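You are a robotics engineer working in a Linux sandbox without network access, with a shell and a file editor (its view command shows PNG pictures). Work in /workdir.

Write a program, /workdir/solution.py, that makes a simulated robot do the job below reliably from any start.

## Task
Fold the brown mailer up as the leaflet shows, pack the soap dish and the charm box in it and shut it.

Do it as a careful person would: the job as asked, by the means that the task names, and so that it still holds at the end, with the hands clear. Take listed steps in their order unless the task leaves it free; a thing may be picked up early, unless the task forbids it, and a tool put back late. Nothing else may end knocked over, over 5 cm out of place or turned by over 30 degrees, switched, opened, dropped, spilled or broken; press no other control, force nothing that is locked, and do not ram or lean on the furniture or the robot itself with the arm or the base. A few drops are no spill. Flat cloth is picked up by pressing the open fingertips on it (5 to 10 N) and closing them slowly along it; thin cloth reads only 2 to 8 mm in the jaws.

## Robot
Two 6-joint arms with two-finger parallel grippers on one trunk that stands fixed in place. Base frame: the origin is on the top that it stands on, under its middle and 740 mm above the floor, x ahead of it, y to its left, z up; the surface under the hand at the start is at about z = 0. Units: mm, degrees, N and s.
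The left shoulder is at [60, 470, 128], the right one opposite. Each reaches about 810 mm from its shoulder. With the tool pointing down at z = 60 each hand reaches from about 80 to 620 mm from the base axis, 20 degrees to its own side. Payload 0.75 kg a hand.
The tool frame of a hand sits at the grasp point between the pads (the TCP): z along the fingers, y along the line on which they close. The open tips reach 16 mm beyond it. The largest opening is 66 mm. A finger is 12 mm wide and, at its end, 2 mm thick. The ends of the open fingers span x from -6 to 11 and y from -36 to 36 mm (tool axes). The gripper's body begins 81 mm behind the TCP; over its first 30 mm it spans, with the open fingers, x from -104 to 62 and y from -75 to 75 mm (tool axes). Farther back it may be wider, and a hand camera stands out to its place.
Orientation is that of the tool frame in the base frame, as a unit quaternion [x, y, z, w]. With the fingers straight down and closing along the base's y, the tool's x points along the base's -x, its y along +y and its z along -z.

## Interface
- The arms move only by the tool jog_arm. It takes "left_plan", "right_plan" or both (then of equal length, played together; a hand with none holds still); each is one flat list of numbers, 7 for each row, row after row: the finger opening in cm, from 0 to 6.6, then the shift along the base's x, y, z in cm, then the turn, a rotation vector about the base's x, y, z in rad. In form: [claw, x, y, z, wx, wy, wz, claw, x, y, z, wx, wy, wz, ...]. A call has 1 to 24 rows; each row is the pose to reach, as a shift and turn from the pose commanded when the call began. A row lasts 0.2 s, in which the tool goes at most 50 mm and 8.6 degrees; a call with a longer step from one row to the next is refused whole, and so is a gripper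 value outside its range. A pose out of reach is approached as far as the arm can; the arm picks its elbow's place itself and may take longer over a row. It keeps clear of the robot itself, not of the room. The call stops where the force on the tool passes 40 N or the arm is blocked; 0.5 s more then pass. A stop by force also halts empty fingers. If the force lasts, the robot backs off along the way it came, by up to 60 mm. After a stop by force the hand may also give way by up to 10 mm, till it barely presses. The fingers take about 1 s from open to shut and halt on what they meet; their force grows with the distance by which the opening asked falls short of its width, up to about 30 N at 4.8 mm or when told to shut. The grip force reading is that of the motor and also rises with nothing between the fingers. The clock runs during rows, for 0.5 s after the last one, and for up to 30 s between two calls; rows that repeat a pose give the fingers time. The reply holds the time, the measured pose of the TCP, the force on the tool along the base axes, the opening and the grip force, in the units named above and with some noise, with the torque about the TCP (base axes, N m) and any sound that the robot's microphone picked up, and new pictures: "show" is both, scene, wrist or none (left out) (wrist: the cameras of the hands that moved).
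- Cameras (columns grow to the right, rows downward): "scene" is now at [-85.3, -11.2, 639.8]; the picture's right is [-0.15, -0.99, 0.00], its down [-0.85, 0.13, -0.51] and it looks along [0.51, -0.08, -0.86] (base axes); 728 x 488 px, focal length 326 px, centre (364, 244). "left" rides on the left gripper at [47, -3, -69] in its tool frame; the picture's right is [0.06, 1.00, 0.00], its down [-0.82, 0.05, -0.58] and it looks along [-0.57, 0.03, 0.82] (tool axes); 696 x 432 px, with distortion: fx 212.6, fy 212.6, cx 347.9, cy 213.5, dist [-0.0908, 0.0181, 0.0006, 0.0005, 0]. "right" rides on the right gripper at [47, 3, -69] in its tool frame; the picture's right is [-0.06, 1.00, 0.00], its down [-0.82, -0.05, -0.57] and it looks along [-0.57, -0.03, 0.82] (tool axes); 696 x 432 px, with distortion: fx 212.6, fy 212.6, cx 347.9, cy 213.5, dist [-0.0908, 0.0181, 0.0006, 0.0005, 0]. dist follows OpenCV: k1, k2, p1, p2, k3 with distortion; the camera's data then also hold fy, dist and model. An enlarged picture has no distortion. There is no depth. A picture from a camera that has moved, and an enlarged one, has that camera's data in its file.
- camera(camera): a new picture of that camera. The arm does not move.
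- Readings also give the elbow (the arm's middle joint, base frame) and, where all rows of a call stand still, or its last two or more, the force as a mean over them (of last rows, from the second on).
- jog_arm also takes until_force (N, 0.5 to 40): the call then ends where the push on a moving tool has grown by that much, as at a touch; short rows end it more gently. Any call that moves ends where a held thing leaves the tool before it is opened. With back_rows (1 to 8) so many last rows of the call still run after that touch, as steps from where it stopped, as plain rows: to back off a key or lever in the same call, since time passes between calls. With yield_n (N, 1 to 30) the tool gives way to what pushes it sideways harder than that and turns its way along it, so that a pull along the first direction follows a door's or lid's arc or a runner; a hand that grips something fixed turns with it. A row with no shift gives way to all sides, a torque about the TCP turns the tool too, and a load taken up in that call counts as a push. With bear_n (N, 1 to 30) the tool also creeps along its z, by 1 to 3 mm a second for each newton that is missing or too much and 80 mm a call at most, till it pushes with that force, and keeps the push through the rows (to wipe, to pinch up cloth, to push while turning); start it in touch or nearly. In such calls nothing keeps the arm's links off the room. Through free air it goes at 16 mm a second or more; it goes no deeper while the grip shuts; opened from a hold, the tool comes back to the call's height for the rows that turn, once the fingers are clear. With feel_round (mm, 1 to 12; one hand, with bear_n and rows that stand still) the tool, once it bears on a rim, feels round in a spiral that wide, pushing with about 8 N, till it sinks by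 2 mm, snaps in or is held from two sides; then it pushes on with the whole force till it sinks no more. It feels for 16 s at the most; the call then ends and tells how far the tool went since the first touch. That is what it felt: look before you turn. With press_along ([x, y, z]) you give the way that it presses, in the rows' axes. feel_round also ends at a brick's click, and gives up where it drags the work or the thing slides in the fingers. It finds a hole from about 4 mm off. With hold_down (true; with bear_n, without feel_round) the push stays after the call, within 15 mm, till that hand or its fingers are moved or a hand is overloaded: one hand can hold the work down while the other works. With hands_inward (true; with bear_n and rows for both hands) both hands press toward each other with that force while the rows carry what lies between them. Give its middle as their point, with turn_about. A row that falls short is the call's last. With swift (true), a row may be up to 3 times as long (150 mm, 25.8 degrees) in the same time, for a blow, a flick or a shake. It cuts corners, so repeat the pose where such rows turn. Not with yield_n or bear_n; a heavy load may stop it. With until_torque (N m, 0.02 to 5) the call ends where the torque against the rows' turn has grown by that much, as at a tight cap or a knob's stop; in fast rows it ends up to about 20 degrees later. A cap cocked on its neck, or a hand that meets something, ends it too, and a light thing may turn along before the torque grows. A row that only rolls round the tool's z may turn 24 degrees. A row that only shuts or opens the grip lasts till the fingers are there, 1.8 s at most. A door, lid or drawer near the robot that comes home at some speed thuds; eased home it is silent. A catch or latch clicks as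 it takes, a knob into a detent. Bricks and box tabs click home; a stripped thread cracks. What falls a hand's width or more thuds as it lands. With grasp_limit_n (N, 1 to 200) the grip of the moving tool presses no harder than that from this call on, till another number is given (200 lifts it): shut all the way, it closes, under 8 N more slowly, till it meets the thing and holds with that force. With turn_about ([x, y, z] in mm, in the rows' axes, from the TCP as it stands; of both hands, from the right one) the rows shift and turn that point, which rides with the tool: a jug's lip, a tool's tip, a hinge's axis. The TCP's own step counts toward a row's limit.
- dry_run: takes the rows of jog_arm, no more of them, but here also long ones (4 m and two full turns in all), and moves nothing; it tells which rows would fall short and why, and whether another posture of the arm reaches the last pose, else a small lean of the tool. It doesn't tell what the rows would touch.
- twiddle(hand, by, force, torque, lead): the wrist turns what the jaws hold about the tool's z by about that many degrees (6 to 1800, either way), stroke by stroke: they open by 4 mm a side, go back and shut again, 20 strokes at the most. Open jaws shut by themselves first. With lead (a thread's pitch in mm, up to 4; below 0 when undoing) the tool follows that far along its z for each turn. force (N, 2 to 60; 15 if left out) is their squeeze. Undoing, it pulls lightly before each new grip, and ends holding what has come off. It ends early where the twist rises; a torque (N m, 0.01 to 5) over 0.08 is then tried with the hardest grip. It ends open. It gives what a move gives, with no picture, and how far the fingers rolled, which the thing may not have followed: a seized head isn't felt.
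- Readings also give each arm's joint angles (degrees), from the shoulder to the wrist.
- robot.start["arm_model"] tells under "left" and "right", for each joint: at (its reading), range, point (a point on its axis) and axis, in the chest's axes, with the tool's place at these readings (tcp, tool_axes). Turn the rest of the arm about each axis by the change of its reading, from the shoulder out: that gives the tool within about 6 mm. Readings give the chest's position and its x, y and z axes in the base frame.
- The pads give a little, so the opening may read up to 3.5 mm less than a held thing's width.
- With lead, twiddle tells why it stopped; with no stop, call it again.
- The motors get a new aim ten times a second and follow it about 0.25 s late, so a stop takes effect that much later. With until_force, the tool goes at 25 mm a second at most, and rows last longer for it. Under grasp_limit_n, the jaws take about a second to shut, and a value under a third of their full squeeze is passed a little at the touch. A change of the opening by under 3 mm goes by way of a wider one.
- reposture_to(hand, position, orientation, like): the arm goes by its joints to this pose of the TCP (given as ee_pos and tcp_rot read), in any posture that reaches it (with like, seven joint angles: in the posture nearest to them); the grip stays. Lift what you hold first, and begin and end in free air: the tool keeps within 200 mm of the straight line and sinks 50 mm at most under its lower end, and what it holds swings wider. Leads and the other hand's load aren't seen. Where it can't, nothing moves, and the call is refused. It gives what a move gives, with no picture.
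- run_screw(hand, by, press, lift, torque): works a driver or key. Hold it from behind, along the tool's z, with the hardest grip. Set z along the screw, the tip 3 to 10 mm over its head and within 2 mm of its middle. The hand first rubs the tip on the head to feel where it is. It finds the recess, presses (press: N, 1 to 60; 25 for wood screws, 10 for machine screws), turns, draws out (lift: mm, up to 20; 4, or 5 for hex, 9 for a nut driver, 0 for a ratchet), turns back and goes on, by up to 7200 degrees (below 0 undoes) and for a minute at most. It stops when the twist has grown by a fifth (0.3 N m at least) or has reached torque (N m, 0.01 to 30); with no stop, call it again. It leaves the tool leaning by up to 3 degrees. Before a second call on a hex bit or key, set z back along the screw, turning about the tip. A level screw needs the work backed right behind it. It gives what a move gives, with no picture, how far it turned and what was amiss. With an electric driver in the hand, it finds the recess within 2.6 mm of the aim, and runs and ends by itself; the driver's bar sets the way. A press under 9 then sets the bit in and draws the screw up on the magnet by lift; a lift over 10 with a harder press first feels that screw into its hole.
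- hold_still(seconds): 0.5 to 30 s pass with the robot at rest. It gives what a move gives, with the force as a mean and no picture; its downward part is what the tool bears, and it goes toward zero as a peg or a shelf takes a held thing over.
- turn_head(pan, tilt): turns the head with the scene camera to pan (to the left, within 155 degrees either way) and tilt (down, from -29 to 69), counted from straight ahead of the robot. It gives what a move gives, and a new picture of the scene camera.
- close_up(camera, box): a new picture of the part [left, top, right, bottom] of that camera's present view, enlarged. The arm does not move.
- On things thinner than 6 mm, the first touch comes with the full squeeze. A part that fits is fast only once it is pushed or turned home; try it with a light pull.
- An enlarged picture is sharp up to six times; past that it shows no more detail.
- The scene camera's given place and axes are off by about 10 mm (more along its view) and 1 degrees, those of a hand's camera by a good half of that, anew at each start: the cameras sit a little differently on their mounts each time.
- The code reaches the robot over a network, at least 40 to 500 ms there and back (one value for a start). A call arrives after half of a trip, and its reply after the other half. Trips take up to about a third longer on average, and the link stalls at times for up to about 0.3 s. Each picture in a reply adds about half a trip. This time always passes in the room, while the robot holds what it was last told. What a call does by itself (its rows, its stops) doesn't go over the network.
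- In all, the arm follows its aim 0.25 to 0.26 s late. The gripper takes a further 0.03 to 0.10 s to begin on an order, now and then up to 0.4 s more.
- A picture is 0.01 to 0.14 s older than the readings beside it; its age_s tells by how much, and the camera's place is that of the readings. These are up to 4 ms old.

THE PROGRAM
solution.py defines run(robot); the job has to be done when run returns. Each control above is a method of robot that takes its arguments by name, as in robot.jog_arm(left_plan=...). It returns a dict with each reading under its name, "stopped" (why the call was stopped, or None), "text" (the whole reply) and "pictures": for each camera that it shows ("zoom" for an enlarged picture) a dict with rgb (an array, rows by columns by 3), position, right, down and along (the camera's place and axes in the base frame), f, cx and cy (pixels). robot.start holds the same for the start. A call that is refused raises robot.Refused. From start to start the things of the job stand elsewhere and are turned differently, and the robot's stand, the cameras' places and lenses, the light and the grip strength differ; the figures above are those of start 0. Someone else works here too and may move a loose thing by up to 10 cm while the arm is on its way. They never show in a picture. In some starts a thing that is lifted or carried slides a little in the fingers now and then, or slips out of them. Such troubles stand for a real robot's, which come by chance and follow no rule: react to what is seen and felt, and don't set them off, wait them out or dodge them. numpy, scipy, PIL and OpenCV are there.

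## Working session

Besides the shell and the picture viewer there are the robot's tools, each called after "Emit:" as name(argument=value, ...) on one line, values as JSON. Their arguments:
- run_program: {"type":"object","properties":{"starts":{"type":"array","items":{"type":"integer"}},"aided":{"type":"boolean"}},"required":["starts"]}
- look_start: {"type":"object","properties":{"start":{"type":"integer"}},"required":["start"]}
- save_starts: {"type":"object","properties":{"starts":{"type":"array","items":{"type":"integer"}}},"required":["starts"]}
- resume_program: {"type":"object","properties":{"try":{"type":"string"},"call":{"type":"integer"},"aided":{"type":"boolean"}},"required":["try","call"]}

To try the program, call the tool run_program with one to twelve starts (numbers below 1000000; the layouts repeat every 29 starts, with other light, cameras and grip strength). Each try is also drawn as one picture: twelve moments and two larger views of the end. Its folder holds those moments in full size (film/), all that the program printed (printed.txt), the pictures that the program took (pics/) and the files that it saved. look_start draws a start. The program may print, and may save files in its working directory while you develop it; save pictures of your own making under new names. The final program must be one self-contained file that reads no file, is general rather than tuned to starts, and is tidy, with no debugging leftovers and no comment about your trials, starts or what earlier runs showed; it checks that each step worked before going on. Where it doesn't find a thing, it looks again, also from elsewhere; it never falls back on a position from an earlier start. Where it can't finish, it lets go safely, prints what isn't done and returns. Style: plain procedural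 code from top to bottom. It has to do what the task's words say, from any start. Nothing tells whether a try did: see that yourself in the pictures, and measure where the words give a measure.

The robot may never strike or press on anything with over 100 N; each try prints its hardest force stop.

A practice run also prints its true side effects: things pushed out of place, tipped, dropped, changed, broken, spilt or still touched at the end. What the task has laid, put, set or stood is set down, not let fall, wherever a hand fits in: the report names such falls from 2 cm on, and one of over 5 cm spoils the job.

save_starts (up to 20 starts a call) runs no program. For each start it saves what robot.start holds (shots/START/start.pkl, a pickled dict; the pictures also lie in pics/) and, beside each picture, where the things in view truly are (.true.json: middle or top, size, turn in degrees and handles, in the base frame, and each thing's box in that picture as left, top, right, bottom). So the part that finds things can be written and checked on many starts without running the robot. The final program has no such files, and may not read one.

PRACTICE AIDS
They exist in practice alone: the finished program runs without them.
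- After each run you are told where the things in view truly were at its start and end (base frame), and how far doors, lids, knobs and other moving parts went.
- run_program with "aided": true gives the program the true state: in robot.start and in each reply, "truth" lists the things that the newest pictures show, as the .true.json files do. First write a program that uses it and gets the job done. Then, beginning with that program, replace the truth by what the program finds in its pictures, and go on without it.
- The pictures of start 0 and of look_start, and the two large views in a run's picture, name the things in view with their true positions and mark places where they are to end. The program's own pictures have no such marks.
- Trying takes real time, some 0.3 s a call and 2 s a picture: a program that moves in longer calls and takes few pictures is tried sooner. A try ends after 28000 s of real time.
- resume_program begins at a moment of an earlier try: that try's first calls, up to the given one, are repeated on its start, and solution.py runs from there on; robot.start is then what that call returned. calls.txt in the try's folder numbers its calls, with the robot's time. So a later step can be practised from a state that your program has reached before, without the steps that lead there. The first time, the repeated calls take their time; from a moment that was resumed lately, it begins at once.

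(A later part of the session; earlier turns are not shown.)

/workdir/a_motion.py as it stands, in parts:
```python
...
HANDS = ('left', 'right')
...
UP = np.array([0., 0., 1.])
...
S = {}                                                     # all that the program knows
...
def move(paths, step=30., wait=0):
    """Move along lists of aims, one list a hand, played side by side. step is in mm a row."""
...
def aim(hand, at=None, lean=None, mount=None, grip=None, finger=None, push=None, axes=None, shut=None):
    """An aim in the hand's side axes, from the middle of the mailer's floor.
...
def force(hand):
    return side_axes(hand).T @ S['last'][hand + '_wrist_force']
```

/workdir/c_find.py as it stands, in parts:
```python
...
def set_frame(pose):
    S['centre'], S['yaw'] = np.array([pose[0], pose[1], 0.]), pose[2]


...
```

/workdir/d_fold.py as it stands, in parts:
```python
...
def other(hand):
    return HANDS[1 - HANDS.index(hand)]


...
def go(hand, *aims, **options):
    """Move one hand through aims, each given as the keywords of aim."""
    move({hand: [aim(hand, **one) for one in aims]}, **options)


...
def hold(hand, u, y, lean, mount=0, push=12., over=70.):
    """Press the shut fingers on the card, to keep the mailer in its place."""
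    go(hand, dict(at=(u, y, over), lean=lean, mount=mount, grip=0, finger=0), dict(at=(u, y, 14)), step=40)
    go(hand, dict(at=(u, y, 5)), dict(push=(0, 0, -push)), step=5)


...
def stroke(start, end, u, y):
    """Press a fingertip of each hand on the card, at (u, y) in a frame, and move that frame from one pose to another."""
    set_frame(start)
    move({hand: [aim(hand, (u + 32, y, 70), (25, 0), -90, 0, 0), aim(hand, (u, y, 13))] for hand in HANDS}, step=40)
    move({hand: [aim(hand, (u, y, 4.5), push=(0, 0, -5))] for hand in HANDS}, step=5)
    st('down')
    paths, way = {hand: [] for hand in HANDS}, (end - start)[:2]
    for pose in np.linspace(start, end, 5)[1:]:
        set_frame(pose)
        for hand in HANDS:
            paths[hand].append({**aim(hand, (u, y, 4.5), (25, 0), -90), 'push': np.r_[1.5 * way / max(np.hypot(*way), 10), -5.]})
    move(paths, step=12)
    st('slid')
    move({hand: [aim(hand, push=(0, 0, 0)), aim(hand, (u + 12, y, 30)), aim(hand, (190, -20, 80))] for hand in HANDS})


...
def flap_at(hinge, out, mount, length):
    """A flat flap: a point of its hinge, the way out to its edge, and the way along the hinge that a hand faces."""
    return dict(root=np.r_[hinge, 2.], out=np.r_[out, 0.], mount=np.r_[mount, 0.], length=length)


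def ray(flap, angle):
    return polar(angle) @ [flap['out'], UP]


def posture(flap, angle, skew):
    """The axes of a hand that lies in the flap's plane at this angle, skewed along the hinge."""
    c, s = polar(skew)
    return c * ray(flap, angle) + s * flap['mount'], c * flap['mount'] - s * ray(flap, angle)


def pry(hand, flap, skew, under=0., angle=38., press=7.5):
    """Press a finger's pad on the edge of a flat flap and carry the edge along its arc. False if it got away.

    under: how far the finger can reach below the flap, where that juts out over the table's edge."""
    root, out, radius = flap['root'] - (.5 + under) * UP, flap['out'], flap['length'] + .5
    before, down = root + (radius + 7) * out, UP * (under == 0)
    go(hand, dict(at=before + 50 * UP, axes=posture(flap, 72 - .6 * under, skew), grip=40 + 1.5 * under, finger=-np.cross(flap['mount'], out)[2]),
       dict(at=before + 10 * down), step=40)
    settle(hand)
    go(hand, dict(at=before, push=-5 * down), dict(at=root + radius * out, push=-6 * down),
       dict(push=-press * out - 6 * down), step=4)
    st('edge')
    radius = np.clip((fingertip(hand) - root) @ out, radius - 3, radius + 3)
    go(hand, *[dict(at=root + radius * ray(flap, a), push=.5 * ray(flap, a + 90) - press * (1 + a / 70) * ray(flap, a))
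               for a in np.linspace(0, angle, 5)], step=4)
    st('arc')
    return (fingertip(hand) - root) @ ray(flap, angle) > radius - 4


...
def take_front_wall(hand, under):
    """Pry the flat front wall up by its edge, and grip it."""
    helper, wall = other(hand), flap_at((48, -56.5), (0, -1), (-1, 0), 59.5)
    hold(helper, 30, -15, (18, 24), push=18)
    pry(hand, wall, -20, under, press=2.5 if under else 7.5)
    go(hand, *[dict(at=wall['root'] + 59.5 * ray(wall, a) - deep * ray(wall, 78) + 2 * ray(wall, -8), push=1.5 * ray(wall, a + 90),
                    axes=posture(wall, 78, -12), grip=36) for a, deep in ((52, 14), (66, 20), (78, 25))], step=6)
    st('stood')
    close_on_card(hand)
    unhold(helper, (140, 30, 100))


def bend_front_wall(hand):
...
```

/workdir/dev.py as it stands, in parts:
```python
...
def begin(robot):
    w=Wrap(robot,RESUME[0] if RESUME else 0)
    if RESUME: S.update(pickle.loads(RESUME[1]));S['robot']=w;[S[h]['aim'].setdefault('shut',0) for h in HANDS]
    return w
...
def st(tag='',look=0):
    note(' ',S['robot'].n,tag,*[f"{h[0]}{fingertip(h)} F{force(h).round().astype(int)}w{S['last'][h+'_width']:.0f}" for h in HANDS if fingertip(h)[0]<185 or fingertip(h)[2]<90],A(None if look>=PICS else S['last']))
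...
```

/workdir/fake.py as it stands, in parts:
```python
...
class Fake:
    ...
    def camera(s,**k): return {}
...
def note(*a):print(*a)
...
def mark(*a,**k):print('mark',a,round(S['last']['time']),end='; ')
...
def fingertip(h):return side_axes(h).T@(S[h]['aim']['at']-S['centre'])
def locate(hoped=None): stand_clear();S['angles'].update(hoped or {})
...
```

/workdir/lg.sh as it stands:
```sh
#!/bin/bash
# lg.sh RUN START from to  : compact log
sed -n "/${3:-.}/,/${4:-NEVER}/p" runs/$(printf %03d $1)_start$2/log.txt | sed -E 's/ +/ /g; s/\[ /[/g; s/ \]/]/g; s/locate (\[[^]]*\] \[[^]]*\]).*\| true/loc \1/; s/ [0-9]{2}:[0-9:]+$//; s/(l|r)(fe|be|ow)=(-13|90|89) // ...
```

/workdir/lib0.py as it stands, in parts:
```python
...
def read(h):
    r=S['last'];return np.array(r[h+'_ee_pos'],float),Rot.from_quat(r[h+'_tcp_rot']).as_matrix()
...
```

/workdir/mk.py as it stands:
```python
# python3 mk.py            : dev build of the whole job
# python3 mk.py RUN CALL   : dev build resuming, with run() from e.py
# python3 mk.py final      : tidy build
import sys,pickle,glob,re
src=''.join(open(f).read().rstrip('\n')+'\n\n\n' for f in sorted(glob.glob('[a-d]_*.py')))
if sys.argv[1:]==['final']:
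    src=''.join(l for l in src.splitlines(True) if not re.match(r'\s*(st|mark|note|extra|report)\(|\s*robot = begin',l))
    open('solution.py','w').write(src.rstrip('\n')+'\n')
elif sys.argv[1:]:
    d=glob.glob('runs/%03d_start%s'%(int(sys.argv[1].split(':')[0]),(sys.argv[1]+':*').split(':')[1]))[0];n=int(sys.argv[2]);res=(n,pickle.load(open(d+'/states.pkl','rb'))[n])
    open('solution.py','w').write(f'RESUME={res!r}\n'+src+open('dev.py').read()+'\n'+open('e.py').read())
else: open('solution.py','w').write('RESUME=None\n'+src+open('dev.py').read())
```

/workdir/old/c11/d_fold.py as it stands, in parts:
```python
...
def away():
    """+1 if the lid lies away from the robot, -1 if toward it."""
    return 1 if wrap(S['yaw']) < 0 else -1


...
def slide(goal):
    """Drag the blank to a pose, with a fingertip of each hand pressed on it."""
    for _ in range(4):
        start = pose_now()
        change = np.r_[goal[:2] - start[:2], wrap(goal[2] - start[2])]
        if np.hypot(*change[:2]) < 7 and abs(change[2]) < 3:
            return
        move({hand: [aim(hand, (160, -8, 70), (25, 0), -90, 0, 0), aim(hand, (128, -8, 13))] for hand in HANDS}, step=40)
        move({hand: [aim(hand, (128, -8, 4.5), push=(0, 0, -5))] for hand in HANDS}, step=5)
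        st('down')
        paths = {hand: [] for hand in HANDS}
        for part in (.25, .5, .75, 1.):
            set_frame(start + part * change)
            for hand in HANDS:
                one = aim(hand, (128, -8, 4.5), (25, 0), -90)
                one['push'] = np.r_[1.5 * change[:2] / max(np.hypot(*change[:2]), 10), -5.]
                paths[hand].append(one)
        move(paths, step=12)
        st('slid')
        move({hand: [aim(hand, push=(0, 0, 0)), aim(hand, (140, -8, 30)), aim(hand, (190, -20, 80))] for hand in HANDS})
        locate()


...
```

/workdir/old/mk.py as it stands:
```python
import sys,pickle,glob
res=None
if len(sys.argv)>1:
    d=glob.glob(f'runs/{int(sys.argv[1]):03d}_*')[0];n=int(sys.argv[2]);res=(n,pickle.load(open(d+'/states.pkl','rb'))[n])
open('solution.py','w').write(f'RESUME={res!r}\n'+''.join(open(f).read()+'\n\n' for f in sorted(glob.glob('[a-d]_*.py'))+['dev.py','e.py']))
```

```bash
cd /workdir && grep -lE "edge" runs/*/log.txt runs/*/printed.txt 2>/dev/null | tr '\n' ' ' | cut -c1-1500; echo; for d in runs/0[0-7]*; do for f in $d/log.txt $d/printed.txt; do [ -f $f ] && grep -A1 -E "(^| )edge" $f | grep -v "^--" | sed -E 's/ +/ /g' | cut -c1-180 | sed "s|^|$(basename $d) |" ; done; done | head -70
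```

```text
runs/078_start1/log.txt runs/078_start14/log.txt runs/078_start17/log.txt runs/078_start3/log.txt runs/079_start1/log.txt runs/079_start10/log.txt runs/079_start15/log.txt runs/079_start19/log.txt runs/079_start23/log.txt runs/079_start25/log.txt runs/079_start27/log.txt runs/079_start3/log.txt runs/079_start7/log.txt runs/079_start9/log.txt runs/080_start1/log.txt runs/080_start10/log.txt runs/080_start15/log.txt runs/080_start19/log.txt runs/080_start23/log.txt runs/080_start25/log.txt runs/080_start3/log.txt runs/080_start7/log.txt runs/084_start11/log.txt runs/084_start12/log.txt runs/084_start13/log.txt runs/084_start18/log.txt runs/084_start2/log.txt runs/084_start20/log.txt runs/084_start21/log.txt runs/084_start22/log.txt runs/084_start4/log.txt runs/084_start5/log.txt runs/084_start7/log.txt runs/084_start8/log.txt runs/088_start12/log.txt runs/088_start24/log.txt runs/088_start26/log.txt runs/088_start27/log.txt runs/088_start28/log.txt runs/088_start40/log.txt runs/088_start47/log.txt runs/088_start49/log.txt runs/088_start50/log.txt runs/088_start9/log.txt runs/089_start30/log.txt runs/089_start32/log.txt runs/089_start39/log.txt runs/089_start41/log.txt runs/089_start43/log.txt runs/089_start44/log.txt runs/089_start45/log.txt runs/089_start46/log.txt runs/089_start53/log.txt runs/089_start55/log.txt runs/090_start29/log.txt runs/090_start35/log.txt runs/090_start36/log.txt runs/090_start48/log.txt runs/090_start58/log.txt runs/090_start64/log.txt runs/091_start2

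029_start16  edge l[129.5 177.9 1.4] F[16.5 -0.8 13.3] r[ 34.3 134.7 5.1] F[ 4. -0.3 25.8] [(215, -17, 2, 88.0, 0)]
029_start16  arc l[128.7 178.4 10.1] F[13.4 -0.5 0.5] r[ 34.4 134.8 5.1] F[ 6.5 1.3 26.2] rlwg=10 [(215, -17, 2, 88.0, 0)]
032_start16  edge l[128.1 178.8 1.7] F[6.3 0.3 2.3] r[ 34.6 131.1 5.4] F[ 0.4 -0.6 17.9] [(215, -17, 2, 88.0, 0)]
032_start16  arc l[118.1 178.9 31.6] F[12.4 -0.6 5.6] r[ 34.8 131.1 5.3] F[ 2.6 -0.1 18.3] rlwg=38 [(215, -17, 2, 88.0, 0)]
034_start16 edge 365.0
034_start16  track [213.8 -17.2 88.3] [ 0. -0.2 -0. ] 847 901
035_start16  edge l[128.1 176.7 1.3] F[9.5 1.2 7.2] r[ 34.5 129.5 5.2] F[ 2.6 0.5 19.6] [(301, 0, 2, 90.0, 0)]
035_start16  arc l[118. 176.5 32. ] F[11.2 0.6 4.7] r[ 34.5 129.5 5.2] F[ 3.3 0.1 19.8] rlwg=38 [(301, 0, 2, 90.0, 0)]
036_start16  edge l[128.6 179.4 1. ] F[ 7. -0.1 4.3] r[ 35.5 151.1 4.2] F[ 1.3 -0.2 18.5] [(325, 2, 2, 90.0, 0)]
036_start16  arc l[112.7 181.9 36.3] F[ 0.6 -0.6 -1.9] r[ 35.5 151. 4.2] F[ 1.6 -0.9 18. ] [(325, 2, 2, 90.0, 0)]
037_start16  edge l[128.9 180.2 1.5] F[15. 2.2 7.6] r[ 25.6 152.1 4.6] F[ 4.1 1.1 19.2] [(325, 3, 2, 90.0, 0)]
037_start16  arc l[105.5 180.8 36.4] F[ 1.1 0. -1.3] r[ 25.6 152.1 4.6] F[ 4.4 1.1 20.2] [(325, 3, 2, 90.0, 0)]
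039_start16  edge l[129. 180.2 0.8] F[8.4 1.1 2.2] r[ 24.9 151.7 4.7] F[ 3.4 -0.3 18.2] [(325, 2, 2, 90.0, 0)]
039_start16  arc l[110.8 180.3 37.5] F[-0.3 -0. -1.6] r[ 24.9 151.7 4.7] F[ 2.1 -0.5 17.2] [(325, 2, 2, 90.0, 0)]
039_start16  edge l[129.2 182.3 0.6] F[7.3 0.5 1.2] r[ 24.9 151.7 4.7] F[ 2.3 -0. 19. ] [(325, 2, 2, 90.0, 0)]
039_start16  arc l[110.4 182.5 38.3] F[ 0.9 0.1 -1. ] r[ 24.9 151.7 4.7] F[ 3.1 0.3 17.8] [(325, 2, 2, 90.0, 0)]
039_start16  edge l[129.1 179. 0.7] F[6.7 0.2 1. ] r[ 24.9 151.7 4.7] F[ 2. -0.7 17.2] [(325, 2, 2, 90.0, 0)]
039_start16  arc l[111.2 179.5 37.9] F[ 0.9 0.3 -1.5] r[ 24.9 151.7 4.7] F[ 2.7 -0.6 18. ] [(325, 2, 2, 90.0, 0)]
041_start16  edge l[129. 181. 0.2] F[7.8 0.4 0.3] r[ 24.9 151.7 4.7] F[ 3.5 -0.3 18.5] [(325, 2, 2, 90.0, 0)]
041_start16  arc l[108.4 182.7 41. ] F[ 0.1 0.5 -0.9] r[ 24.9 151.7 4.7] F[ 2.1 -0.4 17.2] [(325, 2, 2, 90.0, 0)]
043_start16  edge l[128.7 181.8 0.4] F[12.4 2.4 5.9] r[ 24.8 152. 4.6] F[ 2.2 -0.2 19.3] [(325, 2, 2, 90.0, 0)]
043_start16  arc l[118.2 181.7 31.8] F[9.7 1.3 3.8] r[ 24.8 152. 4.7] F[ 2.2 -1. 17.8] rlwg=39 [(325, 2, 2, 90.0, 0)]
045_start16  edge l[128.3 181.6 0.4] F[9.6 1.3 3.1] r[ 25. 151.6 4.1] F[ 1.2 -0.9 15.1] [(325, 2, 2, 90.0, 0)]
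045_start16  arc l[119.2 181.5 29.5] F[8.8 0.1 1.3] r[ 25.1 151.6 4.1] F[ 1.5 -0.2 16.6] rlwg=36 [(325, 2, 2, 90.0, 0)]
046_start16  edge l[ 57.6 -114.7 0.6] F[ 0.6 -8. 1.1] r[71.3 30.3 2.4] F[-1.3 -1.2 16.3] [(229, 0, 2, 90.0, 0)]
046_start16  arc l[ 48.8 -81.1 31.3] F[-2.8 -2.1 -0.9] r[70.7 32.7 2.2] F[-0.1 0.4 16.1] [(217, 4, 2, 98.0, 0)]
046_start16  edge l[ 50.6 -99.9 0.7] F[ 0.3 -3.6 4. ] r[70.7 32.7 2.2] F[-1.6 0.8 15.4] [(217, 4, 2, 98.0, 0)]
046_start16  arc l[ 48.2 -76.7 26.4] F[-2.1 -2.2 -0.3] r[70.6 32.9 2.1] F[-0.3 1.4 16.4] [(215, 4, 2, 99.0, 0)]
046_start16  edge l[ 52.1 -99.7 0.6] F[-0.2 -3.7 3.8] r[70.6 32.8 2.1] F[-1.5 -0.8 15.4] [(215, 4, 2, 99.0, 0)]
046_start16  arc l[ 51.2 -76.8 27.1] F[-2.1 -2.1 0.2] r[70.6 32.8 2.1] F[ 0.6 0.8 16.5] [(215, 4, 2, 99.0, 0)]
047_start16  edge l[ 25.5 -116. 0.8] F[-1. -9. 2.8] r[-7.8 37.2 2.6] F[-1.5 -0.7 15.9] [(229, -1, 2, 90.0, 0)]
047_start16  arc l[ 31.7 -107.3 27.8] F[ -2.6 -11.4 -1.7] r[-8.4 41.5 3.7] F[ 0.9 2.3 22.1] bw=5 fw=12 [(224, 1, 6, 92.0, 5)]
047_start16  edge l[ 23.7 -109.9 0.7] F[-1.9 -7.2 1. ] r[-8.2 42.2 2.4] F[-2. 0.2 18.6] [(224, 1, 2, 92.0, 0)]
047_start16  arc l[ 17.7 -74.9 24.9] F[-2.9 -2. -1.3] r[-8.3 42.6 2.4] F[-1.2 1.5 18.1] [(224, 1, 2, 92.0, 0)]
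047_start16  edge l[ 22.7 -109.5 0.9] F[-2.5 -9.5 1.5] r[-8.3 42.6 2.3] F[-1.2 0.1 18.1] [(224, 1, 2, 92.0, 0)]
047_start16  arc l[ 17.8 -76.1 27.2] F[-2.9 -0.9 -0.6] r[-8.2 42.6 2.3] F[-1.2 0.9 18.4] [(224, 1, 2, 92.0, 0)]
048_start16  edge l[ 24.9 -116.5 0.8] F[-0.9 -9.1 3. ] r[ -0. -14.7 4. ] F[-3. -2. 16.8] [(230, 0, 2, 90.0, 0)]
048_start16  arc l[ 17.2 -78.3 27.7] F[-3.1 -1.8 -1.1] r[ -0.2 -12.6 3.7] F[-0.5 -0.4 18.5] [(227, -1, 2, 91.0, 0)]
048_start16  edge l[ 22.9 -113.9 0.9] F[-1.9 -9.5 3.4] r[ -0.1 -12.6 3.6] F[-1.9 -0.2 18.6] [(227, -1, 2, 91.0, 0)]
048_start16  arc l[ 16.8 -76.1 27.8] F[-2.5 -2.3 -1. ] r[ -0.2 -11.8 3.6] F[-0.9 -0.2 18.4] [(227, -1, 2, 91.0, 0)]
048_start16  edge l[ 25.7 -112.7 0.9] F[-1.2 -8.8 4.4] r[ -0.2 -11.8 3.5] F[-1.6 -0.4 17.3] [(227, -1, 2, 91.0, 0)]
048_start16  arc l[ 19.5 -78. 26. ] F[-2.8 -2. -0.9] r[ -0.4 -10.8 3.9] F[-0.3 0.7 18.9] [(225, -1, 2, 91.0, 0)]
056_start16  edge l[ 48.6 -118.6 -5.2] F[ 0 -7 6]w40 r[ 31.2 -14. 4.2] F[-2 -1 23]w0 fw=-9 [(325, 2, 2, 90.0, 0)]
056_start16  arc l[ 41. -88.4 14.8] F[-3 -2 -1]w41 r[ 31.3 -13.9 4.3] F[-3 -1 23]w0 fw=-2 [(325, 2, 2, 90.0, 0)]
057_start16  edge l[ 47. -114. -6.6] F[-2 -9 -1]w52 r[ 31. -13.1 4.2] F[-2 -1 24]w0 [(325, 2, 2, 90.0, 0)]
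057_start16  arc l[ 52.3 -100.6 22.1] F[-1 -8 -3]w52 r[ 30.3 -10.2 4.2] F[-1 2 24]w0 fw=28 [(320, 2, 2, 93.0, 0)]
057_start16  edge l[127.9 181.4 0.2] F[10 2 4]w41 r[ 25.2 149.7 4.3] F[-1 -1 17]w0 Z=2 [(324, 4, 2, 90.0, 0)]
057_start16  arc l[119.3 181.2 28.7] F[9 2 3]w41 r[ 25.5 149.7 4.3] F[ 1 -2 18]w0 rlwg=35 [(324, 4, 2, 90.0, 0)]
060_start16  edge l[211.6 0.2 0.1] F[7 1 0]w41 r[ 31.8 -10.5 1.8] F[-1 -3 18]w0 Z=109 bw=71 fw=75 rbe=100 rfe=98 [(238, -5, 2, 91.0, 0)]
060_start16  arc l[185.7 -0.3 50.6] F[8 3 6]w41 r[ 32.6 -10.4 1.8] F[ 0 -2 18]w0 bw=71 fw=75 rbe=100 rfe=98 riw=29 rlwg=17 rwt=28 [(238, -5, 2, 91.0, 0)]
061_start16  edge l[211.6 0. -0.1] F[8 2 3]w41 r[ 32.3 -10.2 2.2] F[-1 -2 17]w0 Z=109 bw=71 fw=75 rbe=100 rfe=98 [(238, -5, 2, 91.0, 0)]
061_start16  arc l[187.9 -0.4 46.5] F[5 1 2]w40 r[ 32.8 -10. 1.9] F[-1 -2 17]w0 bw=71 fw=75 rbe=100 rfe=98 riw=21 rlwg=17 rwt=31 [(238, -5, 2, 91.0, 0)]
063_start16  edge l[212.2 2.2 -0. ] F[ 8 1 -1]w41 r[ 32. -10. 2.] F[-1 -2 19]w0 Z=114 bw=80 fw=83 rbe=89 rfe=87 [(238, -5, 2, 91.0, 0)]
063_start16  arc l[189.1 1.8 47.1] F[6 1 1]w41 r[32.3 -9.8 1.9] F[ 0 -1 18]w0 Z=114 bw=79 fw=83 rbe=89 rfe=87 riw=32 rlwg=17 row=3 rwt=19 [(238, -5, 2, 91.0, 0)]
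066_start16  edge l[128.3 183.3 0.8] F[6 1 0]w41 r[ 25.2 151. 4.2] F[ 1 0 19]w0 Z=2 [(326, 5, 2, 89.0, 0)]
066_start16  arc l[112.8 181.3 34.2] F[ 1 0 -2]w40 r[ 25.2 151. 4.2] F[ 2 -1 19]w0 Z=2 [(326, 5, 2, 89.0, 0)]
067_start16  edge l[127.6 180.2 0.1] F[14 2 9]w42 r[ 25.7 171.4 4.1] F[-2 -3 20]w0 [(325, 4, 2, 89.0, 0)]
067_start16  arc l[118.8 180. 28.2] F[12 2 4]w42 r[ 26.2 171.5 4. ] F[ 1 -1 23]w0 rlwg=34 [(325, 4, 2, 89.0, 0)]
067_start16  edge l[199.1 -2.1 2.4] F[2 1 0]w40 r[ 30.7 -17.2 2. ] F[-3 -2 17]w0 bw=90 fw=88 lbe=41 lfe=-13 llwg=59 rfe=-11 [(184, 52, 2, 120.0, 0)]
067_start16  arc l[179.8 -1.2 45. ] F[3 1 0]w40 r[ 30.7 -17.2 2. ] F[-3 -2 16]w0 bw=90 fw=88 lbe=41 lfe=-13 llwg=59 rfe=-11 rlwg=16 [(184, 52, 2, 120.0, 0)]
067_start16  edge l[198.4 -4.2 2.4] F[1 0 0]w40 r[ 30.4 -17.8 2.1] F[-5 -3 16]w0 bw=90 fw=88 lbe=41 lfe=-12 llwg=59 rfe=-11 [(183, 51, 2, 120.0, 0)]
067_start16  arc l[180. -4.5 44.9] F[2 1 0]w40 r[ 30.6 -17.7 2.1] F[-4 -3 16]w0 bw=90 fw=88 lbe=41 lfe=-12 llwg=59 rfe=-11 rlwg=16 [(183, 51, 2, 120.0, 0)]
067_start16  edge l[199. 0.7 0.5] F[1 1 1]w40 r[ 32. -18.6 1.9] F[-3 -2 16]w0 bw=90 fw=88 lbe=41 lfe=-12 llwg=59 rfe=-11 [(182, 50, 2, 119.0, 0)]
067_start16  arc l[179.4 0. 43.6] F[1 0 0]w40 r[ 32.1 -18.5 1.9] F[-2 -3 16]w0 bw=90 fw=88 lbe=41 lfe=-12 llwg=59 rfe=-11 rlwg=16 [(182, 50, 2, 119.0, 0)]
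067_start16  edge l[196.8 -1.4 0.8] F[3 0 0]w40 r[ 31.4 -16. 2. ] F[-3 -2 14]w0 bw=90 fw=88 lbe=41 lfe=-12 llwg=59 rfe=-11 [(182, 49, 2, 119.0, 0)]
067_start16  arc l[178.2 -1.7 43.4] F[1 1 1]w40 r[ 31.5 -16. 2. ] F[-2 -2 16]w0 bw=90 fw=88 lbe=41 lfe=-12 llwg=59 rfe=-11 rlwg=16 [(182, 49, 2, 119.0, 0)]
067_start16  edge l[199.3 -2.4 2.6] F[ 2 1 -1]w40 r[ 31. -16.1 2.1] F[-3 -1 14]w0 bw=90 fw=88 lbe=41 lfe=-12 llwg=59 rfe=-11 [(181, 48, 2, 119.0, 0)]
067_start16  arc l[181.1 -2.1 46. ] F[1 0 0]w40 r[ 31. -16.1 2.1] F[-3 -1 16]w0 bw=90 fw=88 lbe=41 lfe=-12 llwg=59 rfe=-11 rlwg=16 [(181, 48, 2, 119.0, 0)]
068_start16  edge l[127. 180.6 0.1] F[16 2 11]w42 r[ 25.6 169.5 4.1] F[-1 -2 22]w0 [(325, 4, 2, 89.0, 0)]
068_start16  arc l[120.2 180.5 26.1] F[14 3 4]w42 r[ 25.9 169.5 4. ] F[ 1 -1 24]w0 rlwg=32 [(325, 4, 2, 89.0, 0)]
```

View /workdir/runs/091_start29/pics/208_zoom.png

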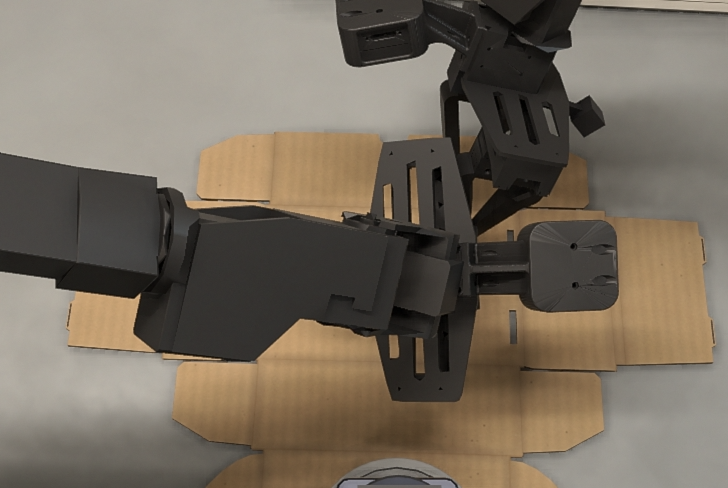

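```bash
cd /workdir && sed -n 1,40p b_vision.py && cat > e.py <<'EOF'
def ang(name='front wall'):
    r=S['robot'].camera(camera='scene')
    return [t['now'] for t in r['truth'] if t['name']=='brown mailer '+name]
def pry2(hand, flap, skew, press, tilt):
    helper=other(hand)
    root, out, radius = flap['root'] - .5 * UP, flap['out'], flap['length'] + .5
    before, down = root + (radius + 7) * out, UP
    go(hand, dict(at=before + 20 * UP, axes=posture(flap, tilt, skew), grip=40, push=(0,0,0), finger=-np.cross(flap['mount'], out)[2]),
       dict(at=before + 10 * down), step=40)
    go(hand, dict(at=before, push=-5 * down), dict(at=root + radius * out, push=-6 * down), step=4)
    move({hand:[aim(hand,push=-press*out-6*down)],helper:[aim(helper,push=press*.6*out-18*UP)]})
    note('variant',skew,press,tilt,fingertip(hand),force(hand))
    for a in (4,7,10):
        go(hand, dict(at=root + radius * ray(flap, a), push=1 * ray(flap, a + 90) - press * ray(flap, a)), step=4)
        note('    ',a,fingertip(hand),force(hand),ang())
        if fingertip(hand)[1]>-108: break
    move({hand:[aim(hand,root+(radius+10)*out+10*UP,push=(0,0,0))],helper:[aim(helper,push=-18*UP)]})
def run(robot):
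    robot=begin(robot)
    hand='right';helper='left'
    wall = flap_at((30, -56.5), (0, -1), (-1, 0), 59.5)
    hold(helper, -28, -10, (18, 24), push=20)
    for skew,press,tilt in ((0,4,72),(0,8,72),(0,15,72),(0,8,85),(0,8,58),(-20,4,72),(-20,15,72),(-20,8,58),(20,8,72)):
        pry2(hand,wall,skew,press,tilt)
EOF
python3 mk.py 91:29 156
```

```text
# ---------------------------------------------------------------- pictures

CARD = 3.
EAR = [(85., 60.), (133., 60.), (137.6, 64.5), (137.6, 98.3), (112.5, 111.8), (87., 113.6)]
SIDE = [(85., 58.2), (148.3, 58.2), (149.3, 53.8), (211.5, 50.4), (211.5, 40.5), (214.6, 38.5), (214.6, 20.8),
        (211.5, 18.8)]
LID = [(85., 116.), (78., 116.), (78., 118.7), (86., 119.8), (93.5, 123.5), (102., 130.3), (110., 139.), (119., 151.5),
       (127., 164.8), (127., 201.), (78., 218.), (78., 224.5), (72.5, 227.), (72.5, 257.5), (70., 267.5),
       (62.5, 275.), (52.5, 277.5), (0., 277.5)]
HALF = ([(0., -105.), (6., -106.5), (9.5, -110.), (11., -116.), (85., -116.)] + [(x, -y) for x, y in EAR[::-1] + SIDE]
        + SIDE[::-1] + EAR + LID)
SLOT = np.array([(79.5, 17.9), (84.3, 17.9), (84.3, 41.5), (79.5, 41.5)])


def outline_lines():
    """Points along the flat blank's edges, and the outward normal at each."""
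    shapes = [np.array(HALF + [(-x, y) for x, y in HALF[-2:0:-1]])]
    shapes += [(SLOT * [a, b])[::-a * b] for a in (1, -1) for b in (1, -1)]
    points, normals = [], []
    for shape in shapes:
        for a, b in zip(shape, np.roll(shape, -1, 0)):
            count = int(np.linalg.norm(b - a) * 2) + 1
            points += list(np.linspace(a, b, 2 * count + 1)[1::2])
            normals += [np.array([b[1] - a[1], a[0] - b[0]]) / np.linalg.norm(b - a)] * count
    return cKDTree(points), np.array(normals)


OUTLINE, NORMALS = outline_lines()
NEAREST = OUTLINE.query(np.mgrid[-400:400, -400:400].transpose(1, 2, 0))[1]


def off_outline(points):
    """Signed distance of points in the mailer's frame from the flat blank's outline; negative inside."""
    cell = np.clip(np.rint(points).astype(int) + 400, 0, 799)
    k = NEAREST[cell[..., 0], cell[..., 1]]
    gap = points - OUTLINE.data[k]
    across, whole = np.sum(gap * NORMALS[k], -1), np.linalg.norm(gap, axis=-1)
    return np.where(whole > abs(across) + 1.5, np.sign(across) * whole, across)
```

Emit:
resume_program(try="091_start29", call=156, aided=true)

```text
start 29: the program crashed; ended at 235 s after 25 calls; force stops 0; side effects: mailer is still touched; mailer front is still touched; picture: runs/092_start29/film.png
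truly, at the start (base frame, mm): brown mailer middle [99.0, -143.0, 2.0], turned -97.0 degrees; soap dish middle [309.0, -415.0, 9.0], turned 176.0 degrees; brown mailer inside top [103.0, -143.0, 3.0], turned -97.0 degrees; charm box middle [183.0, 131.0, 9.0], turned -167.0 degrees; brown mailer left lid wing middle [281.0, -65.0, 2.0], turned to 0.0 degrees (shut 90.0, open 0.0); brown mailer left back ear middle [196.0, -44.0, 2.0], turned to 0.0 degrees (shut 90.0, open 0.0); brown mailer lid middle [268.0, -163.0, 2.0], turned to -0.0 degrees (shut 90.0, open 0.0); brown mailer left wall top middle [117.0, 7.0, 2.0], turned to 0.0 degrees (shut 90.0, open 0.0); brown mailer tuck flap middle [348.0, -173.0, 2.0], turned to -0.0 degrees (shut 90.0, open 0.0); brown mailer left inner wall middle [121.0, 39.0, 2.0], turned to 0.0 degrees (shut 90.0, open 0.0); brown mailer left outer wall middle [113.0, -26.0, 2.0], turned to -0.0 degrees (shut 90.0, open 0.0); brown mailer back wall middle [184.0, -153.0, 2.0], turned to -0.0 degrees (shut 90.0, open 0.0); leaflet middle [504.0, -132.0, 133.0], turned -94.0 degrees; brown mailer right lid wing middle [257.0, -261.0, 2.0], turned to 0.0 degrees (shut 90.0, open 0.0); brown mailer left front ear middle [28.0, -23.0, 2.0], turned to -0.0 degrees (shut 90.0, open 0.0); brown mailer right back ear middle [170.0, -262.0, 2.0], turned to 0.0 degrees (shut 90.0, open 0.0)
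truly, at the end (base frame, mm): brown mailer middle [178.0, 1.0, 2.0], turned 88.0 degrees; soap dish middle [309.0, -415.0, 9.0], turned 176.0 degrees; brown mailer inside top [174.0, 1.0, 3.0], turned 88.0 degrees; charm box middle [248.0, 346.0, 9.0], turned -148.0 degrees; brown mailer front wall middle [264.0, -2.0, 2.0], turned to 0.3 degrees (shut 90.0, open 0.0); brown mailer left front ear middle [259.0, -112.0, 2.0], turned to 0.1 degrees (shut 90.0, open 0.0); brown mailer left outer wall middle [174.0, -117.0, 2.0], turned to 0.0 degrees (shut 90.0, open 0.0); brown mailer back wall middle [92.0, 4.0, 2.0], turned to 0.0 degrees (shut 90.0, open 0.0); brown mailer left back ear middle [90.0, -106.0, 2.0], turned to 0.1 degrees (shut 90.0, open 0.0); brown mailer left wall top middle [173.0, -150.0, 2.0], turned to 0.5 degrees (shut 90.0, open 0.0); brown mailer right front ear middle [266.0, 108.0, 2.0], turned to 0.6 degrees (shut 90.0, open 0.0); brown mailer right outer wall middle [182.0, 119.0, 2.0], turned to 0.1 degrees (shut 90.0, open 0.0); brown mailer left inner wall middle [172.0, -182.0, 2.0], turned to 0.1 degrees (shut 90.0, open 0.0); brown mailer right back ear middle [97.0, 114.0, 2.0], turned to 0.3 degrees (shut 90.0, open 0.0); brown mailer right wall top middle [183.0, 152.0, 2.0], turned to 0.3 degrees (shut 90.0, open 0.0); brown mailer lid middle [8.0, 7.0, 2.0], turned to -0.0 degrees (shut 90.0, open 0.0)
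truly, parts that move: brown mailer left lid wing turns from 90 (shut) to 0 (open) degrees: 0 at the start, 0 to 0 on the way, 0 at the end; brown mailer left back ear turns from 90 (shut) to 0 (open) degrees: 0 at the start, 0 to 0.1 on the way, 0.1 at the end; brown mailer lid turns from 90 (shut) to 0 (open) degrees: -0 at the start, -0 to -0 on the way, -0 at the end; brown mailer left wall top turns from 90 (shut) to 0 (open) degrees: 0 at the start, 0 to 0.5 on the way, 0.5 at the end; brown mailer tuck flap turns from 90 (shut) to 0 (open) degrees: -0 at the start, -0 to -0 on the way, -0 at the end; brown mailer left inner wall turns from 90 (shut) to 0 (open) degrees: 0 at the start, 0 to 0.1 on the way, 0.1 at the end; brown mailer left outer wall turns from 90 (shut) to 0 (open) degrees: -0 at the start, -0.1 to 0.2 on the way, 0 at the end; brown mailer back wall turns from 90 (shut) to 0 (open) degrees: -0 at the start, -0 to -0 on the way, 0 at the end
Traceback (most recent call last):
  File "solution.py", line 1681, in run
    pry2(hand,wall,skew,press,tilt)
    ~~~~^^^^^^^^^^^^^^^^^^^^^^^^^^^
  File "solution.py", line 1668, in pry2
    move({hand:[aim(hand,push=-press*out-6*down)],helper:[aim(helper,push=press*.6*out-18*UP)]})
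    ~~~~^^^^^^^^^^^^^^^^^^^^^^^^^^^^^^^^^^^^^^^^^^^^^^^^^^^^^^^^^^^^^^^^^^^^^^^^^^^^^^^^^^^^^^^^
  File "solution.py", line 208, in move
    send(rows)
    ~~~~^^^^^^
  File "solution.py", line 174, in send
    raise Hitch('a hand was stopped')
<run_path>.Hitch: a hand was stopped
```

```bash
cd /workdir && W=190 ./lg.sh 92 29
```

```text
variant 0 4 72 [29.9 -117.6 1.] [-0.5 -6.8 6.4]
 4 [30.2 -117. 4.5] [-1.3 -8.5 -1.2] [3.7]
 7 [30.1 -116.9 5.1] [-1.4 -7.2 -1.] [4.2]
 10 [30.3 -117.1 7.7] [-1.5 -6.9 -2.] [6.9]
variant 0 8 72 [29.9 -116.9 0.8] [-2.9 -14.2 3.8]
 4 [30. -116.8 5.] [-0.8 -13.2 -1.2] [4.6]
 7 [30.1 -116.6 8.5] [1.2 -11.7 -2.] [7.8]
 10 [30.1 -116.4 9.2] [-0.5 -12.5 -1.9] [9.1]
 | stopped in row 5 (left hand): the arm was blocked (hand on something outside); the commanded pose is now the measured one
```

```bash
cd /workdir && python3 - <<'EOF'
import re
s=open('d_fold.py').read()
s=s.replace('''    hold(helper, 30, -15, (18, 24), push=18)
    pry(hand, wall, -20, under, press=2.5 if under else 7.5)
''','''    if under:
        hold(helper, 30, -15, (18, 24), push=18)
        pry(hand, wall, -20, under, 2.5)
    else:
        hold(helper, -40, -5, (18, 24), push=18)
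        go(helper, dict(push=(0, -2, -18)))
        pry(hand, wall, 0, 0, 6)
''')
s=s.replace("def pry(hand, flap, skew, under=0., angle=38., press=7.5):","def pry(hand, flap, skew, under, press):")
s=s.replace('''    """Press a finger's pad on the edge of a flat flap and carry the edge along its arc. False if it got away.''','''    """Press a finger's pad on the edge of a flat flap and carry the edge along its arc.''')
s=s.replace('''               for a in np.linspace(0, angle, 5)], step=4)
    st('arc')
    return (fingertip(hand) - root) @ ray(flap, angle) > radius - 4
''','''               for a in np.linspace(0, 38, 5)], step=4)
    st('arc')
''')
s=s.replace('''    paths, way = {hand: [] for hand in HANDS}, (end - start)[:2]
    for pose in np.linspace(start, end, 5)[1:]:
        set_frame(pose)
        for hand in HANDS:
            paths[hand].append({**aim(hand, (u, y, 4.5), (25, 0), -90), 'push': np.r_[1.5 * way / max(np.hypot(*way), 10), -5.]})
''','''    paths = {hand: [] for hand in HANDS}
    for pose in np.linspace(start, end, 5)[1:]:
        set_frame(pose)
        for hand in HANDS:
            there = aim(hand, (u, y, 4.5), (25, 0), -90)
            way = there['at'] - S[hand]['aim']['at']
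            paths[hand].append({**there, 'push': 1.5 * way / max(np.linalg.norm(way), 3) - 5 * UP})
''')
open('d_fold.py','w').write(s)
EOF
cat > e.py <<'EOF'
def run(robot):
    robot=begin(robot)
    hand='right'
    take_front_wall(hand,0)
    mark('front gripped')
    bend_front_wall(hand)
    go(hand, dict(at=(48, -58, 90)))
    locate({'front':88})
    mark('front up')
EOF
python3 mk.py 91:29 156
```

```text
(no output)
```

Emit:
resume_program(try="091_start29", call=156, aided=true)

```text
start 29: the program crashed; ended at 229 s after 10 calls; force stops 0; side effects: mailer is still touched; picture: runs/093_start29/film.png
truly, at the start (base frame, mm): brown mailer middle [99.0, -143.0, 2.0], turned -97.0 degrees; soap dish middle [309.0, -415.0, 9.0], turned 176.0 degrees; brown mailer inside top [103.0, -143.0, 3.0], turned -97.0 degrees; charm box middle [183.0, 131.0, 9.0], turned -167.0 degrees; brown mailer left lid wing middle [281.0, -65.0, 2.0], turned to 0.0 degrees (shut 90.0, open 0.0); brown mailer left back ear middle [196.0, -44.0, 2.0], turned to 0.0 degrees (shut 90.0, open 0.0); brown mailer lid middle [268.0, -163.0, 2.0], turned to -0.0 degrees (shut 90.0, open 0.0); brown mailer left wall top middle [117.0, 7.0, 2.0], turned to 0.0 degrees (shut 90.0, open 0.0); brown mailer tuck flap middle [348.0, -173.0, 2.0], turned to -0.0 degrees (shut 90.0, open 0.0); brown mailer left inner wall middle [121.0, 39.0, 2.0], turned to 0.0 degrees (shut 90.0, open 0.0); brown mailer left outer wall middle [113.0, -26.0, 2.0], turned to -0.0 degrees (shut 90.0, open 0.0); brown mailer back wall middle [184.0, -153.0, 2.0], turned to -0.0 degrees (shut 90.0, open 0.0); leaflet middle [504.0, -132.0, 133.0], turned -94.0 degrees; brown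 mailer right lid wing middle [257.0, -261.0, 2.0], turned to 0.0 degrees (shut 90.0, open 0.0); brown mailer left front ear middle [28.0, -23.0, 2.0], turned to -0.0 degrees (shut 90.0, open 0.0); brown mailer right back ear middle [170.0, -262.0, 2.0], turned to 0.0 degrees (shut 90.0, open 0.0)
truly, at the end (base frame, mm): brown mailer middle [178.0, 0.0, 2.0], turned 88.0 degrees; soap dish middle [309.0, -415.0, 9.0], turned 176.0 degrees; brown mailer inside top [174.0, 1.0, 3.0], turned 88.0 degrees; charm box middle [248.0, 346.0, 9.0], turned -148.0 degrees; brown mailer front wall middle [264.0, -2.0, 2.0], turned to 0.1 degrees (shut 90.0, open 0.0); brown mailer left front ear middle [259.0, -112.0, 2.0], turned to 0.1 degrees (shut 90.0, open 0.0); brown mailer left outer wall middle [174.0, -117.0, 2.0], turned to 0.2 degrees (shut 90.0, open 0.0); brown mailer back wall middle [92.0, 3.0, 2.0], turned to 0.0 degrees (shut 90.0, open 0.0); brown mailer left back ear middle [90.0, -107.0, 2.0], turned to 0.1 degrees (shut 90.0, open 0.0); brown mailer left wall top middle [173.0, -150.0, 2.0], turned to 0.5 degrees (shut 90.0, open 0.0); brown mailer left inner wall middle [172.0, -183.0, 2.0], turned to 0.1 degrees (shut 90.0, open 0.0); brown mailer right outer wall middle [182.0, 118.0, 2.0], turned to 0.0 degrees (shut 90.0, open 0.0); brown mailer right front ear middle [266.0, 108.0, 2.0], turned to 0.6 degrees (shut 90.0, open 0.0); brown mailer right back ear middle [97.0, 113.0, 2.0], turned to 0.3 degrees (shut 90.0, open 0.0); brown mailer lid middle [8.0, 6.0, 2.0], turned to -0.0 degrees (shut 90.0, open 0.0); brown mailer left lid wing middle [4.0, -93.0, 2.0], turned to 0.3 degrees (shut 90.0, open 0.0)
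truly, parts that move: brown mailer left lid wing turns from 90 (shut) to 0 (open) degrees: 0 at the start, 0 to 0.4 on the way, 0.3 at the end; brown mailer left back ear turns from 90 (shut) to 0 (open) degrees: 0 at the start, 0 to 0.1 on the way, 0.1 at the end; brown mailer lid turns from 90 (shut) to 0 (open) degrees: -0 at the start, -0 to -0 on the way, -0 at the end; brown mailer left wall top turns from 90 (shut) to 0 (open) degrees: 0 at the start, 0 to 0.5 on the way, 0.5 at the end; brown mailer tuck flap turns from 90 (shut) to 0 (open) degrees: -0 at the start, -0 to -0 on the way, -0 at the end; brown mailer left inner wall turns from 90 (shut) to 0 (open) degrees: 0 at the start, 0 to 0.1 on the way, 0.1 at the end; brown mailer left outer wall turns from 90 (shut) to 0 (open) degrees: -0 at the start, -0 to 0.2 on the way, 0.2 at the end; brown mailer back wall turns from 90 (shut) to 0 (open) degrees: -0 at the start, -0 to -0 on the way, 0 at the end
Traceback (most recent call last):
  File "solution.py", line 1667, in run
    take_front_wall(hand,0)
    ~~~~~~~~~~~~~~~^^^^^^^^
  File "solution.py", line 1003, in take_front_wall
    close_on_card(hand)
    ~~~~~~~~~~~~~^^^^^^
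  File "solution.py", line 812, in close_on_card
    raise Hitch('a flap could not be gripped')
<run_path>.Hitch: a flap could not be gripped
```

```bash
cd /workdir && W=190 ./lg.sh 93 29
```

```text
 163 edge l[-39.3 -4.4 5.8] F[0 4 20]w0 r[49.2 -117.2 1.] F[-3 -11 -1]w42 Z=2 [(179, 0, 2, 88.0, 0)]
 164 arc l[-39. -3.8 5.8] F[-1 6 20]w0 r[44. -78.5 31.5] F[-5 -9 -4]w39 Z=2 [(178, 0, 2, 88.0, 0)]
 165 stood l[-39. -3.8 5.7] F[0 2 22]w0 r[46.9 -58.5 38.6] F[-3 -2 -1]w36 Z=2 [(178, 0, 2, 88.0, 0)]
 166 grip l[-38.9 -3.8 5.8] F[0 3 22]w0 r[49.2 -67.4 39.9] F[2 1 0]w0 Z=2 [(178, 0, 2, 88.0, 0)]
```

```bash
cd /workdir && cat > e.py <<'EOF'
def ang(name='front wall'):
    r=S['robot'].camera(camera='scene')
    return [t['now'] for t in r['truth'] if t['name']=='brown mailer '+name]
def pry2(hand, flap, skew, press, tilt, step):
    helper=other(hand)
    root, out, radius = flap['root'] - .5 * UP, flap['out'], flap['length'] + .5
    before, down = root + (radius + 7) * out, UP
    go(hand, dict(at=before + 14 * UP, axes=posture(flap, tilt, skew), grip=40, push=(0,0,0), finger=-np.cross(flap['mount'], out)[2]),
       dict(at=before + 10 * down), step=40)
    go(hand, dict(at=before, push=-5 * down), dict(at=root + radius * out, push=-6 * down), dict(push=-press*out-6*down), step=4)
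    a=fingertip(hand),force(hand).round()
    go(hand, *[dict(at=root + radius * ray(flap, a), push=1 * ray(flap, a + 90) - press * ray(flap, a)) for a in (0,6,12)], step=step)
    note('variant',skew,press,tilt,step,*a,fingertip(hand),force(hand).round(),ang())
    go(hand,dict(at=root+(radius+10)*out+15*UP,push=(0,0,0)))
def run(robot):
    robot=begin(robot)
    hand='right';helper='left'
    wall = flap_at((40, -56.5), (0, -1), (-1, 0), 59.5)
    hold(helper, -38, 10, (18, 24), push=20)
    go(helper,dict(push=(0,-2,-20)))
    for tilt in 72,85,60:
        for press in 3,6,10:
            for step in 4,1.5:
                pry2(hand,wall,0,press,tilt,step)
EOF
python3 mk.py 91:29 156
```

```text
(no output)
```

Emit:
resume_program(try="091_start29", call=156, aided=true)

```text
start 29: the program ran to its end; ended at 341 s after 93 calls; force stops 0; side effects: mailer is still touched; picture: runs/094_start29/film.png
truly, at the start (base frame, mm): brown mailer middle [99.0, -143.0, 2.0], turned -97.0 degrees; soap dish middle [309.0, -415.0, 9.0], turned 176.0 degrees; brown mailer inside top [103.0, -143.0, 3.0], turned -97.0 degrees; charm box middle [183.0, 131.0, 9.0], turned -167.0 degrees; brown mailer left lid wing middle [281.0, -65.0, 2.0], turned to 0.0 degrees (shut 90.0, open 0.0); brown mailer left back ear middle [196.0, -44.0, 2.0], turned to 0.0 degrees (shut 90.0, open 0.0); brown mailer lid middle [268.0, -163.0, 2.0], turned to -0.0 degrees (shut 90.0, open 0.0); brown mailer left wall top middle [117.0, 7.0, 2.0], turned to 0.0 degrees (shut 90.0, open 0.0); brown mailer tuck flap middle [348.0, -173.0, 2.0], turned to -0.0 degrees (shut 90.0, open 0.0); brown mailer left inner wall middle [121.0, 39.0, 2.0], turned to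 0.0 degrees (shut 90.0, open 0.0); brown mailer left outer wall middle [113.0, -26.0, 2.0], turned to -0.0 degrees (shut 90.0, open 0.0); brown mailer back wall middle [184.0, -153.0, 2.0], turned to -0.0 degrees (shut 90.0, open 0.0); leaflet middle [504.0, -132.0, 133.0], turned -94.0 degrees; brown mailer right lid wing middle [257.0, -261.0, 2.0], turned to 0.0 degrees (shut 90.0, open 0.0); brown mailer left front ear middle [28.0, -23.0, 2.0], turned to -0.0 degrees (shut 90.0, open 0.0); brown mailer right back ear middle [170.0, -262.0, 2.0], turned to 0.0 degrees (shut 90.0, open 0.0)
truly, at the end (base frame, mm): brown mailer middle [173.0, 0.0, 2.0], turned 87.0 degrees; soap dish middle [309.0, -415.0, 9.0], turned 176.0 degrees; brown mailer inside top [169.0, 0.0, 3.0], turned 87.0 degrees; charm box middle [248.0, 346.0, 9.0], turned -148.0 degrees; brown mailer front wall middle [258.0, -5.0, 2.0], turned to 0.0 degrees (shut 90.0, open 0.0); brown mailer back wall middle [87.0, 5.0, 2.0], turned to 0.0 degrees (shut 90.0, open 0.0); brown mailer left outer wall middle [166.0, -118.0, 2.0], turned to 0.3 degrees (shut 90.0, open 0.0); brown mailer left front ear middle [251.0, -115.0, 2.0], turned to 0.1 degrees (shut 90.0, open 0.0); brown mailer left back ear middle [82.0, -105.0, 2.0], turned to 0.3 degrees (shut 90.0, open 0.0); brown mailer left wall top middle [164.0, -151.0, 2.0], turned to 0.4 degrees (shut 90.0, open 0.0); brown mailer left inner wall middle [163.0, -183.0, 2.0], turned to 0.0 degrees (shut 90.0, open 0.0); brown mailer right front ear middle [264.0, 105.0, 2.0], turned to 0.5 degrees (shut 90.0, open 0.0); brown mailer right outer wall middle [180.0, 117.0, 2.0], turned to 0.1 degrees (shut 90.0, open 0.0); brown mailer lid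 middle [3.0, 9.0, 2.0], turned to -0.0 degrees (shut 90.0, open 0.0); brown mailer right back ear middle [95.0, 114.0, 2.0], turned to 0.4 degrees (shut 90.0, open 0.0); brown mailer left lid wing middle [-4.0, -89.0, 2.0], turned to 0.3 degrees (shut 90.0, open 0.0)
truly, parts that move: brown mailer left lid wing turns from 90 (shut) to 0 (open) degrees: 0 at the start, 0 to 0.4 on the way, 0.3 at the end; brown mailer left back ear turns from 90 (shut) to 0 (open) degrees: 0 at the start, 0 to 0.3 on the way, 0.3 at the end; brown mailer lid turns from 90 (shut) to 0 (open) degrees: -0 at the start, -0.1 to -0 on the way, -0 at the end; brown mailer left wall top turns from 90 (shut) to 0 (open) degrees: 0 at the start, 0 to 0.5 on the way, 0.4 at the end; brown mailer tuck flap turns from 90 (shut) to 0 (open) degrees: -0 at the start, -0 to -0 on the way, -0 at the end; brown mailer left inner wall turns from 90 (shut) to 0 (open) degrees: 0 at the start, 0 to 0.1 on the way, 0 at the end; brown mailer left outer wall turns from 90 (shut) to 0 (open) degrees: -0 at the start, -0 to 0.3 on the way, 0.3 at the end; brown mailer back wall turns from 90 (shut) to 0 (open) degrees: -0 at the start, -0 to -0 on the way, 0 at the end
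```

```bash
cd /workdir && W=190 ./lg.sh 94 29
```

```text
variant 0 3 72 4 [40.6 -120.9 0.8] [-0. -5. 6.] [32.9 -97.6 11.3] [-1. -1. -0.] [0.8]
variant 0 3 72 1.5 [40.4 -117.6 0.9] [-5. -8. 4.] [40.5 -116.6 10.1] [-1. -6. -3.] [9.9]
variant 0 6 72 4 [40.6 -117.3 0.8] [-2. -11. 6.] [31. -87.6 11.9] [-1. 0. -0.] [0.0]
variant 0 6 72 1.5 [40.7 -117.2 0.9] [-1. -10. 1.] [28. -80.7 11.7] [-1. -1. -1.] [0.4]
variant 0 10 72 4 [41.8 -116.5 0.7] [-1. -15. -1.] [43.4 -112.7 9.] [2. -15. -2.] [8.3]
variant 0 10 72 1.5 [40. -113.3 0.9] [-3. -17. 3.] [41. -111.4 9.6] [1. -15. -1.] [8.7]
variant 0 3 85 4 [40.7 -115.8 0.3] [-2. -5. 3.] [38.1 -105.9 9.9] [-1. -3. -4.] [0.6]
variant 0 3 85 1.5 [41.7 -116.4 0.4] [-0. -6. 5.] [40.9 -111.9 7.] [1. -5. -3.] [7.1]
variant 0 6 85 4 [38.9 -112.4 0.4] [-2. -10. 4.] [38.7 -111.7 9.3] [-0. -9. -3.] [8.8]
variant 0 6 85 1.5 [40.4 -112.4 0.3] [-2. -9. 4.] [40.3 -111.8 8.9] [-1. -8. -3.] [8.5]
variant 0 10 85 4 [40.1 -112.2 0.6] [-1. -14. 3.] [40.7 -111.1 10.3] [-0. -14. -2.] [9.7]
variant 0 10 85 1.5 [40.6 -111.7 0.6] [0. -14. -1.] [38. -105.5 12.] [3. -15. -0.] [0.1]
variant 0 3 60 4 [38.2 -110.8 1.2] [-1. -6. 3.] [33.6 -97.5 10.9] [-0. -1. -1.] [0.0]
variant 0 3 60 1.5 [40.6 -122.9 1.1] [-1. -6. 7.] [33.8 -99.1 13.5] [-2. -1. -1.] [0.0]
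variant 0 6 60 4 [37.8 -110.5 1.5] [0. -7. 2.] [39.8 -110. 9.3] [0. -8. -3.] [6.1]
variant 0 6 60 1.5 [38.1 -110.8 1.2] [-2. -9. 3.] [40.3 -109.8 10.] [1. -8. -1.] [6.6]
variant 0 10 60 4 [38.7 -110.8 1.4] [-1. -14. 4.] [40. -109.9 9.7] [0. -14. -2.] [6.6]
variant 0 10 60 1.5 [39.2 -110.7 1.4] [-0. -14. 3.] [41.3 -109.7 10.4] [2. -13. -1.] [7.2]
```

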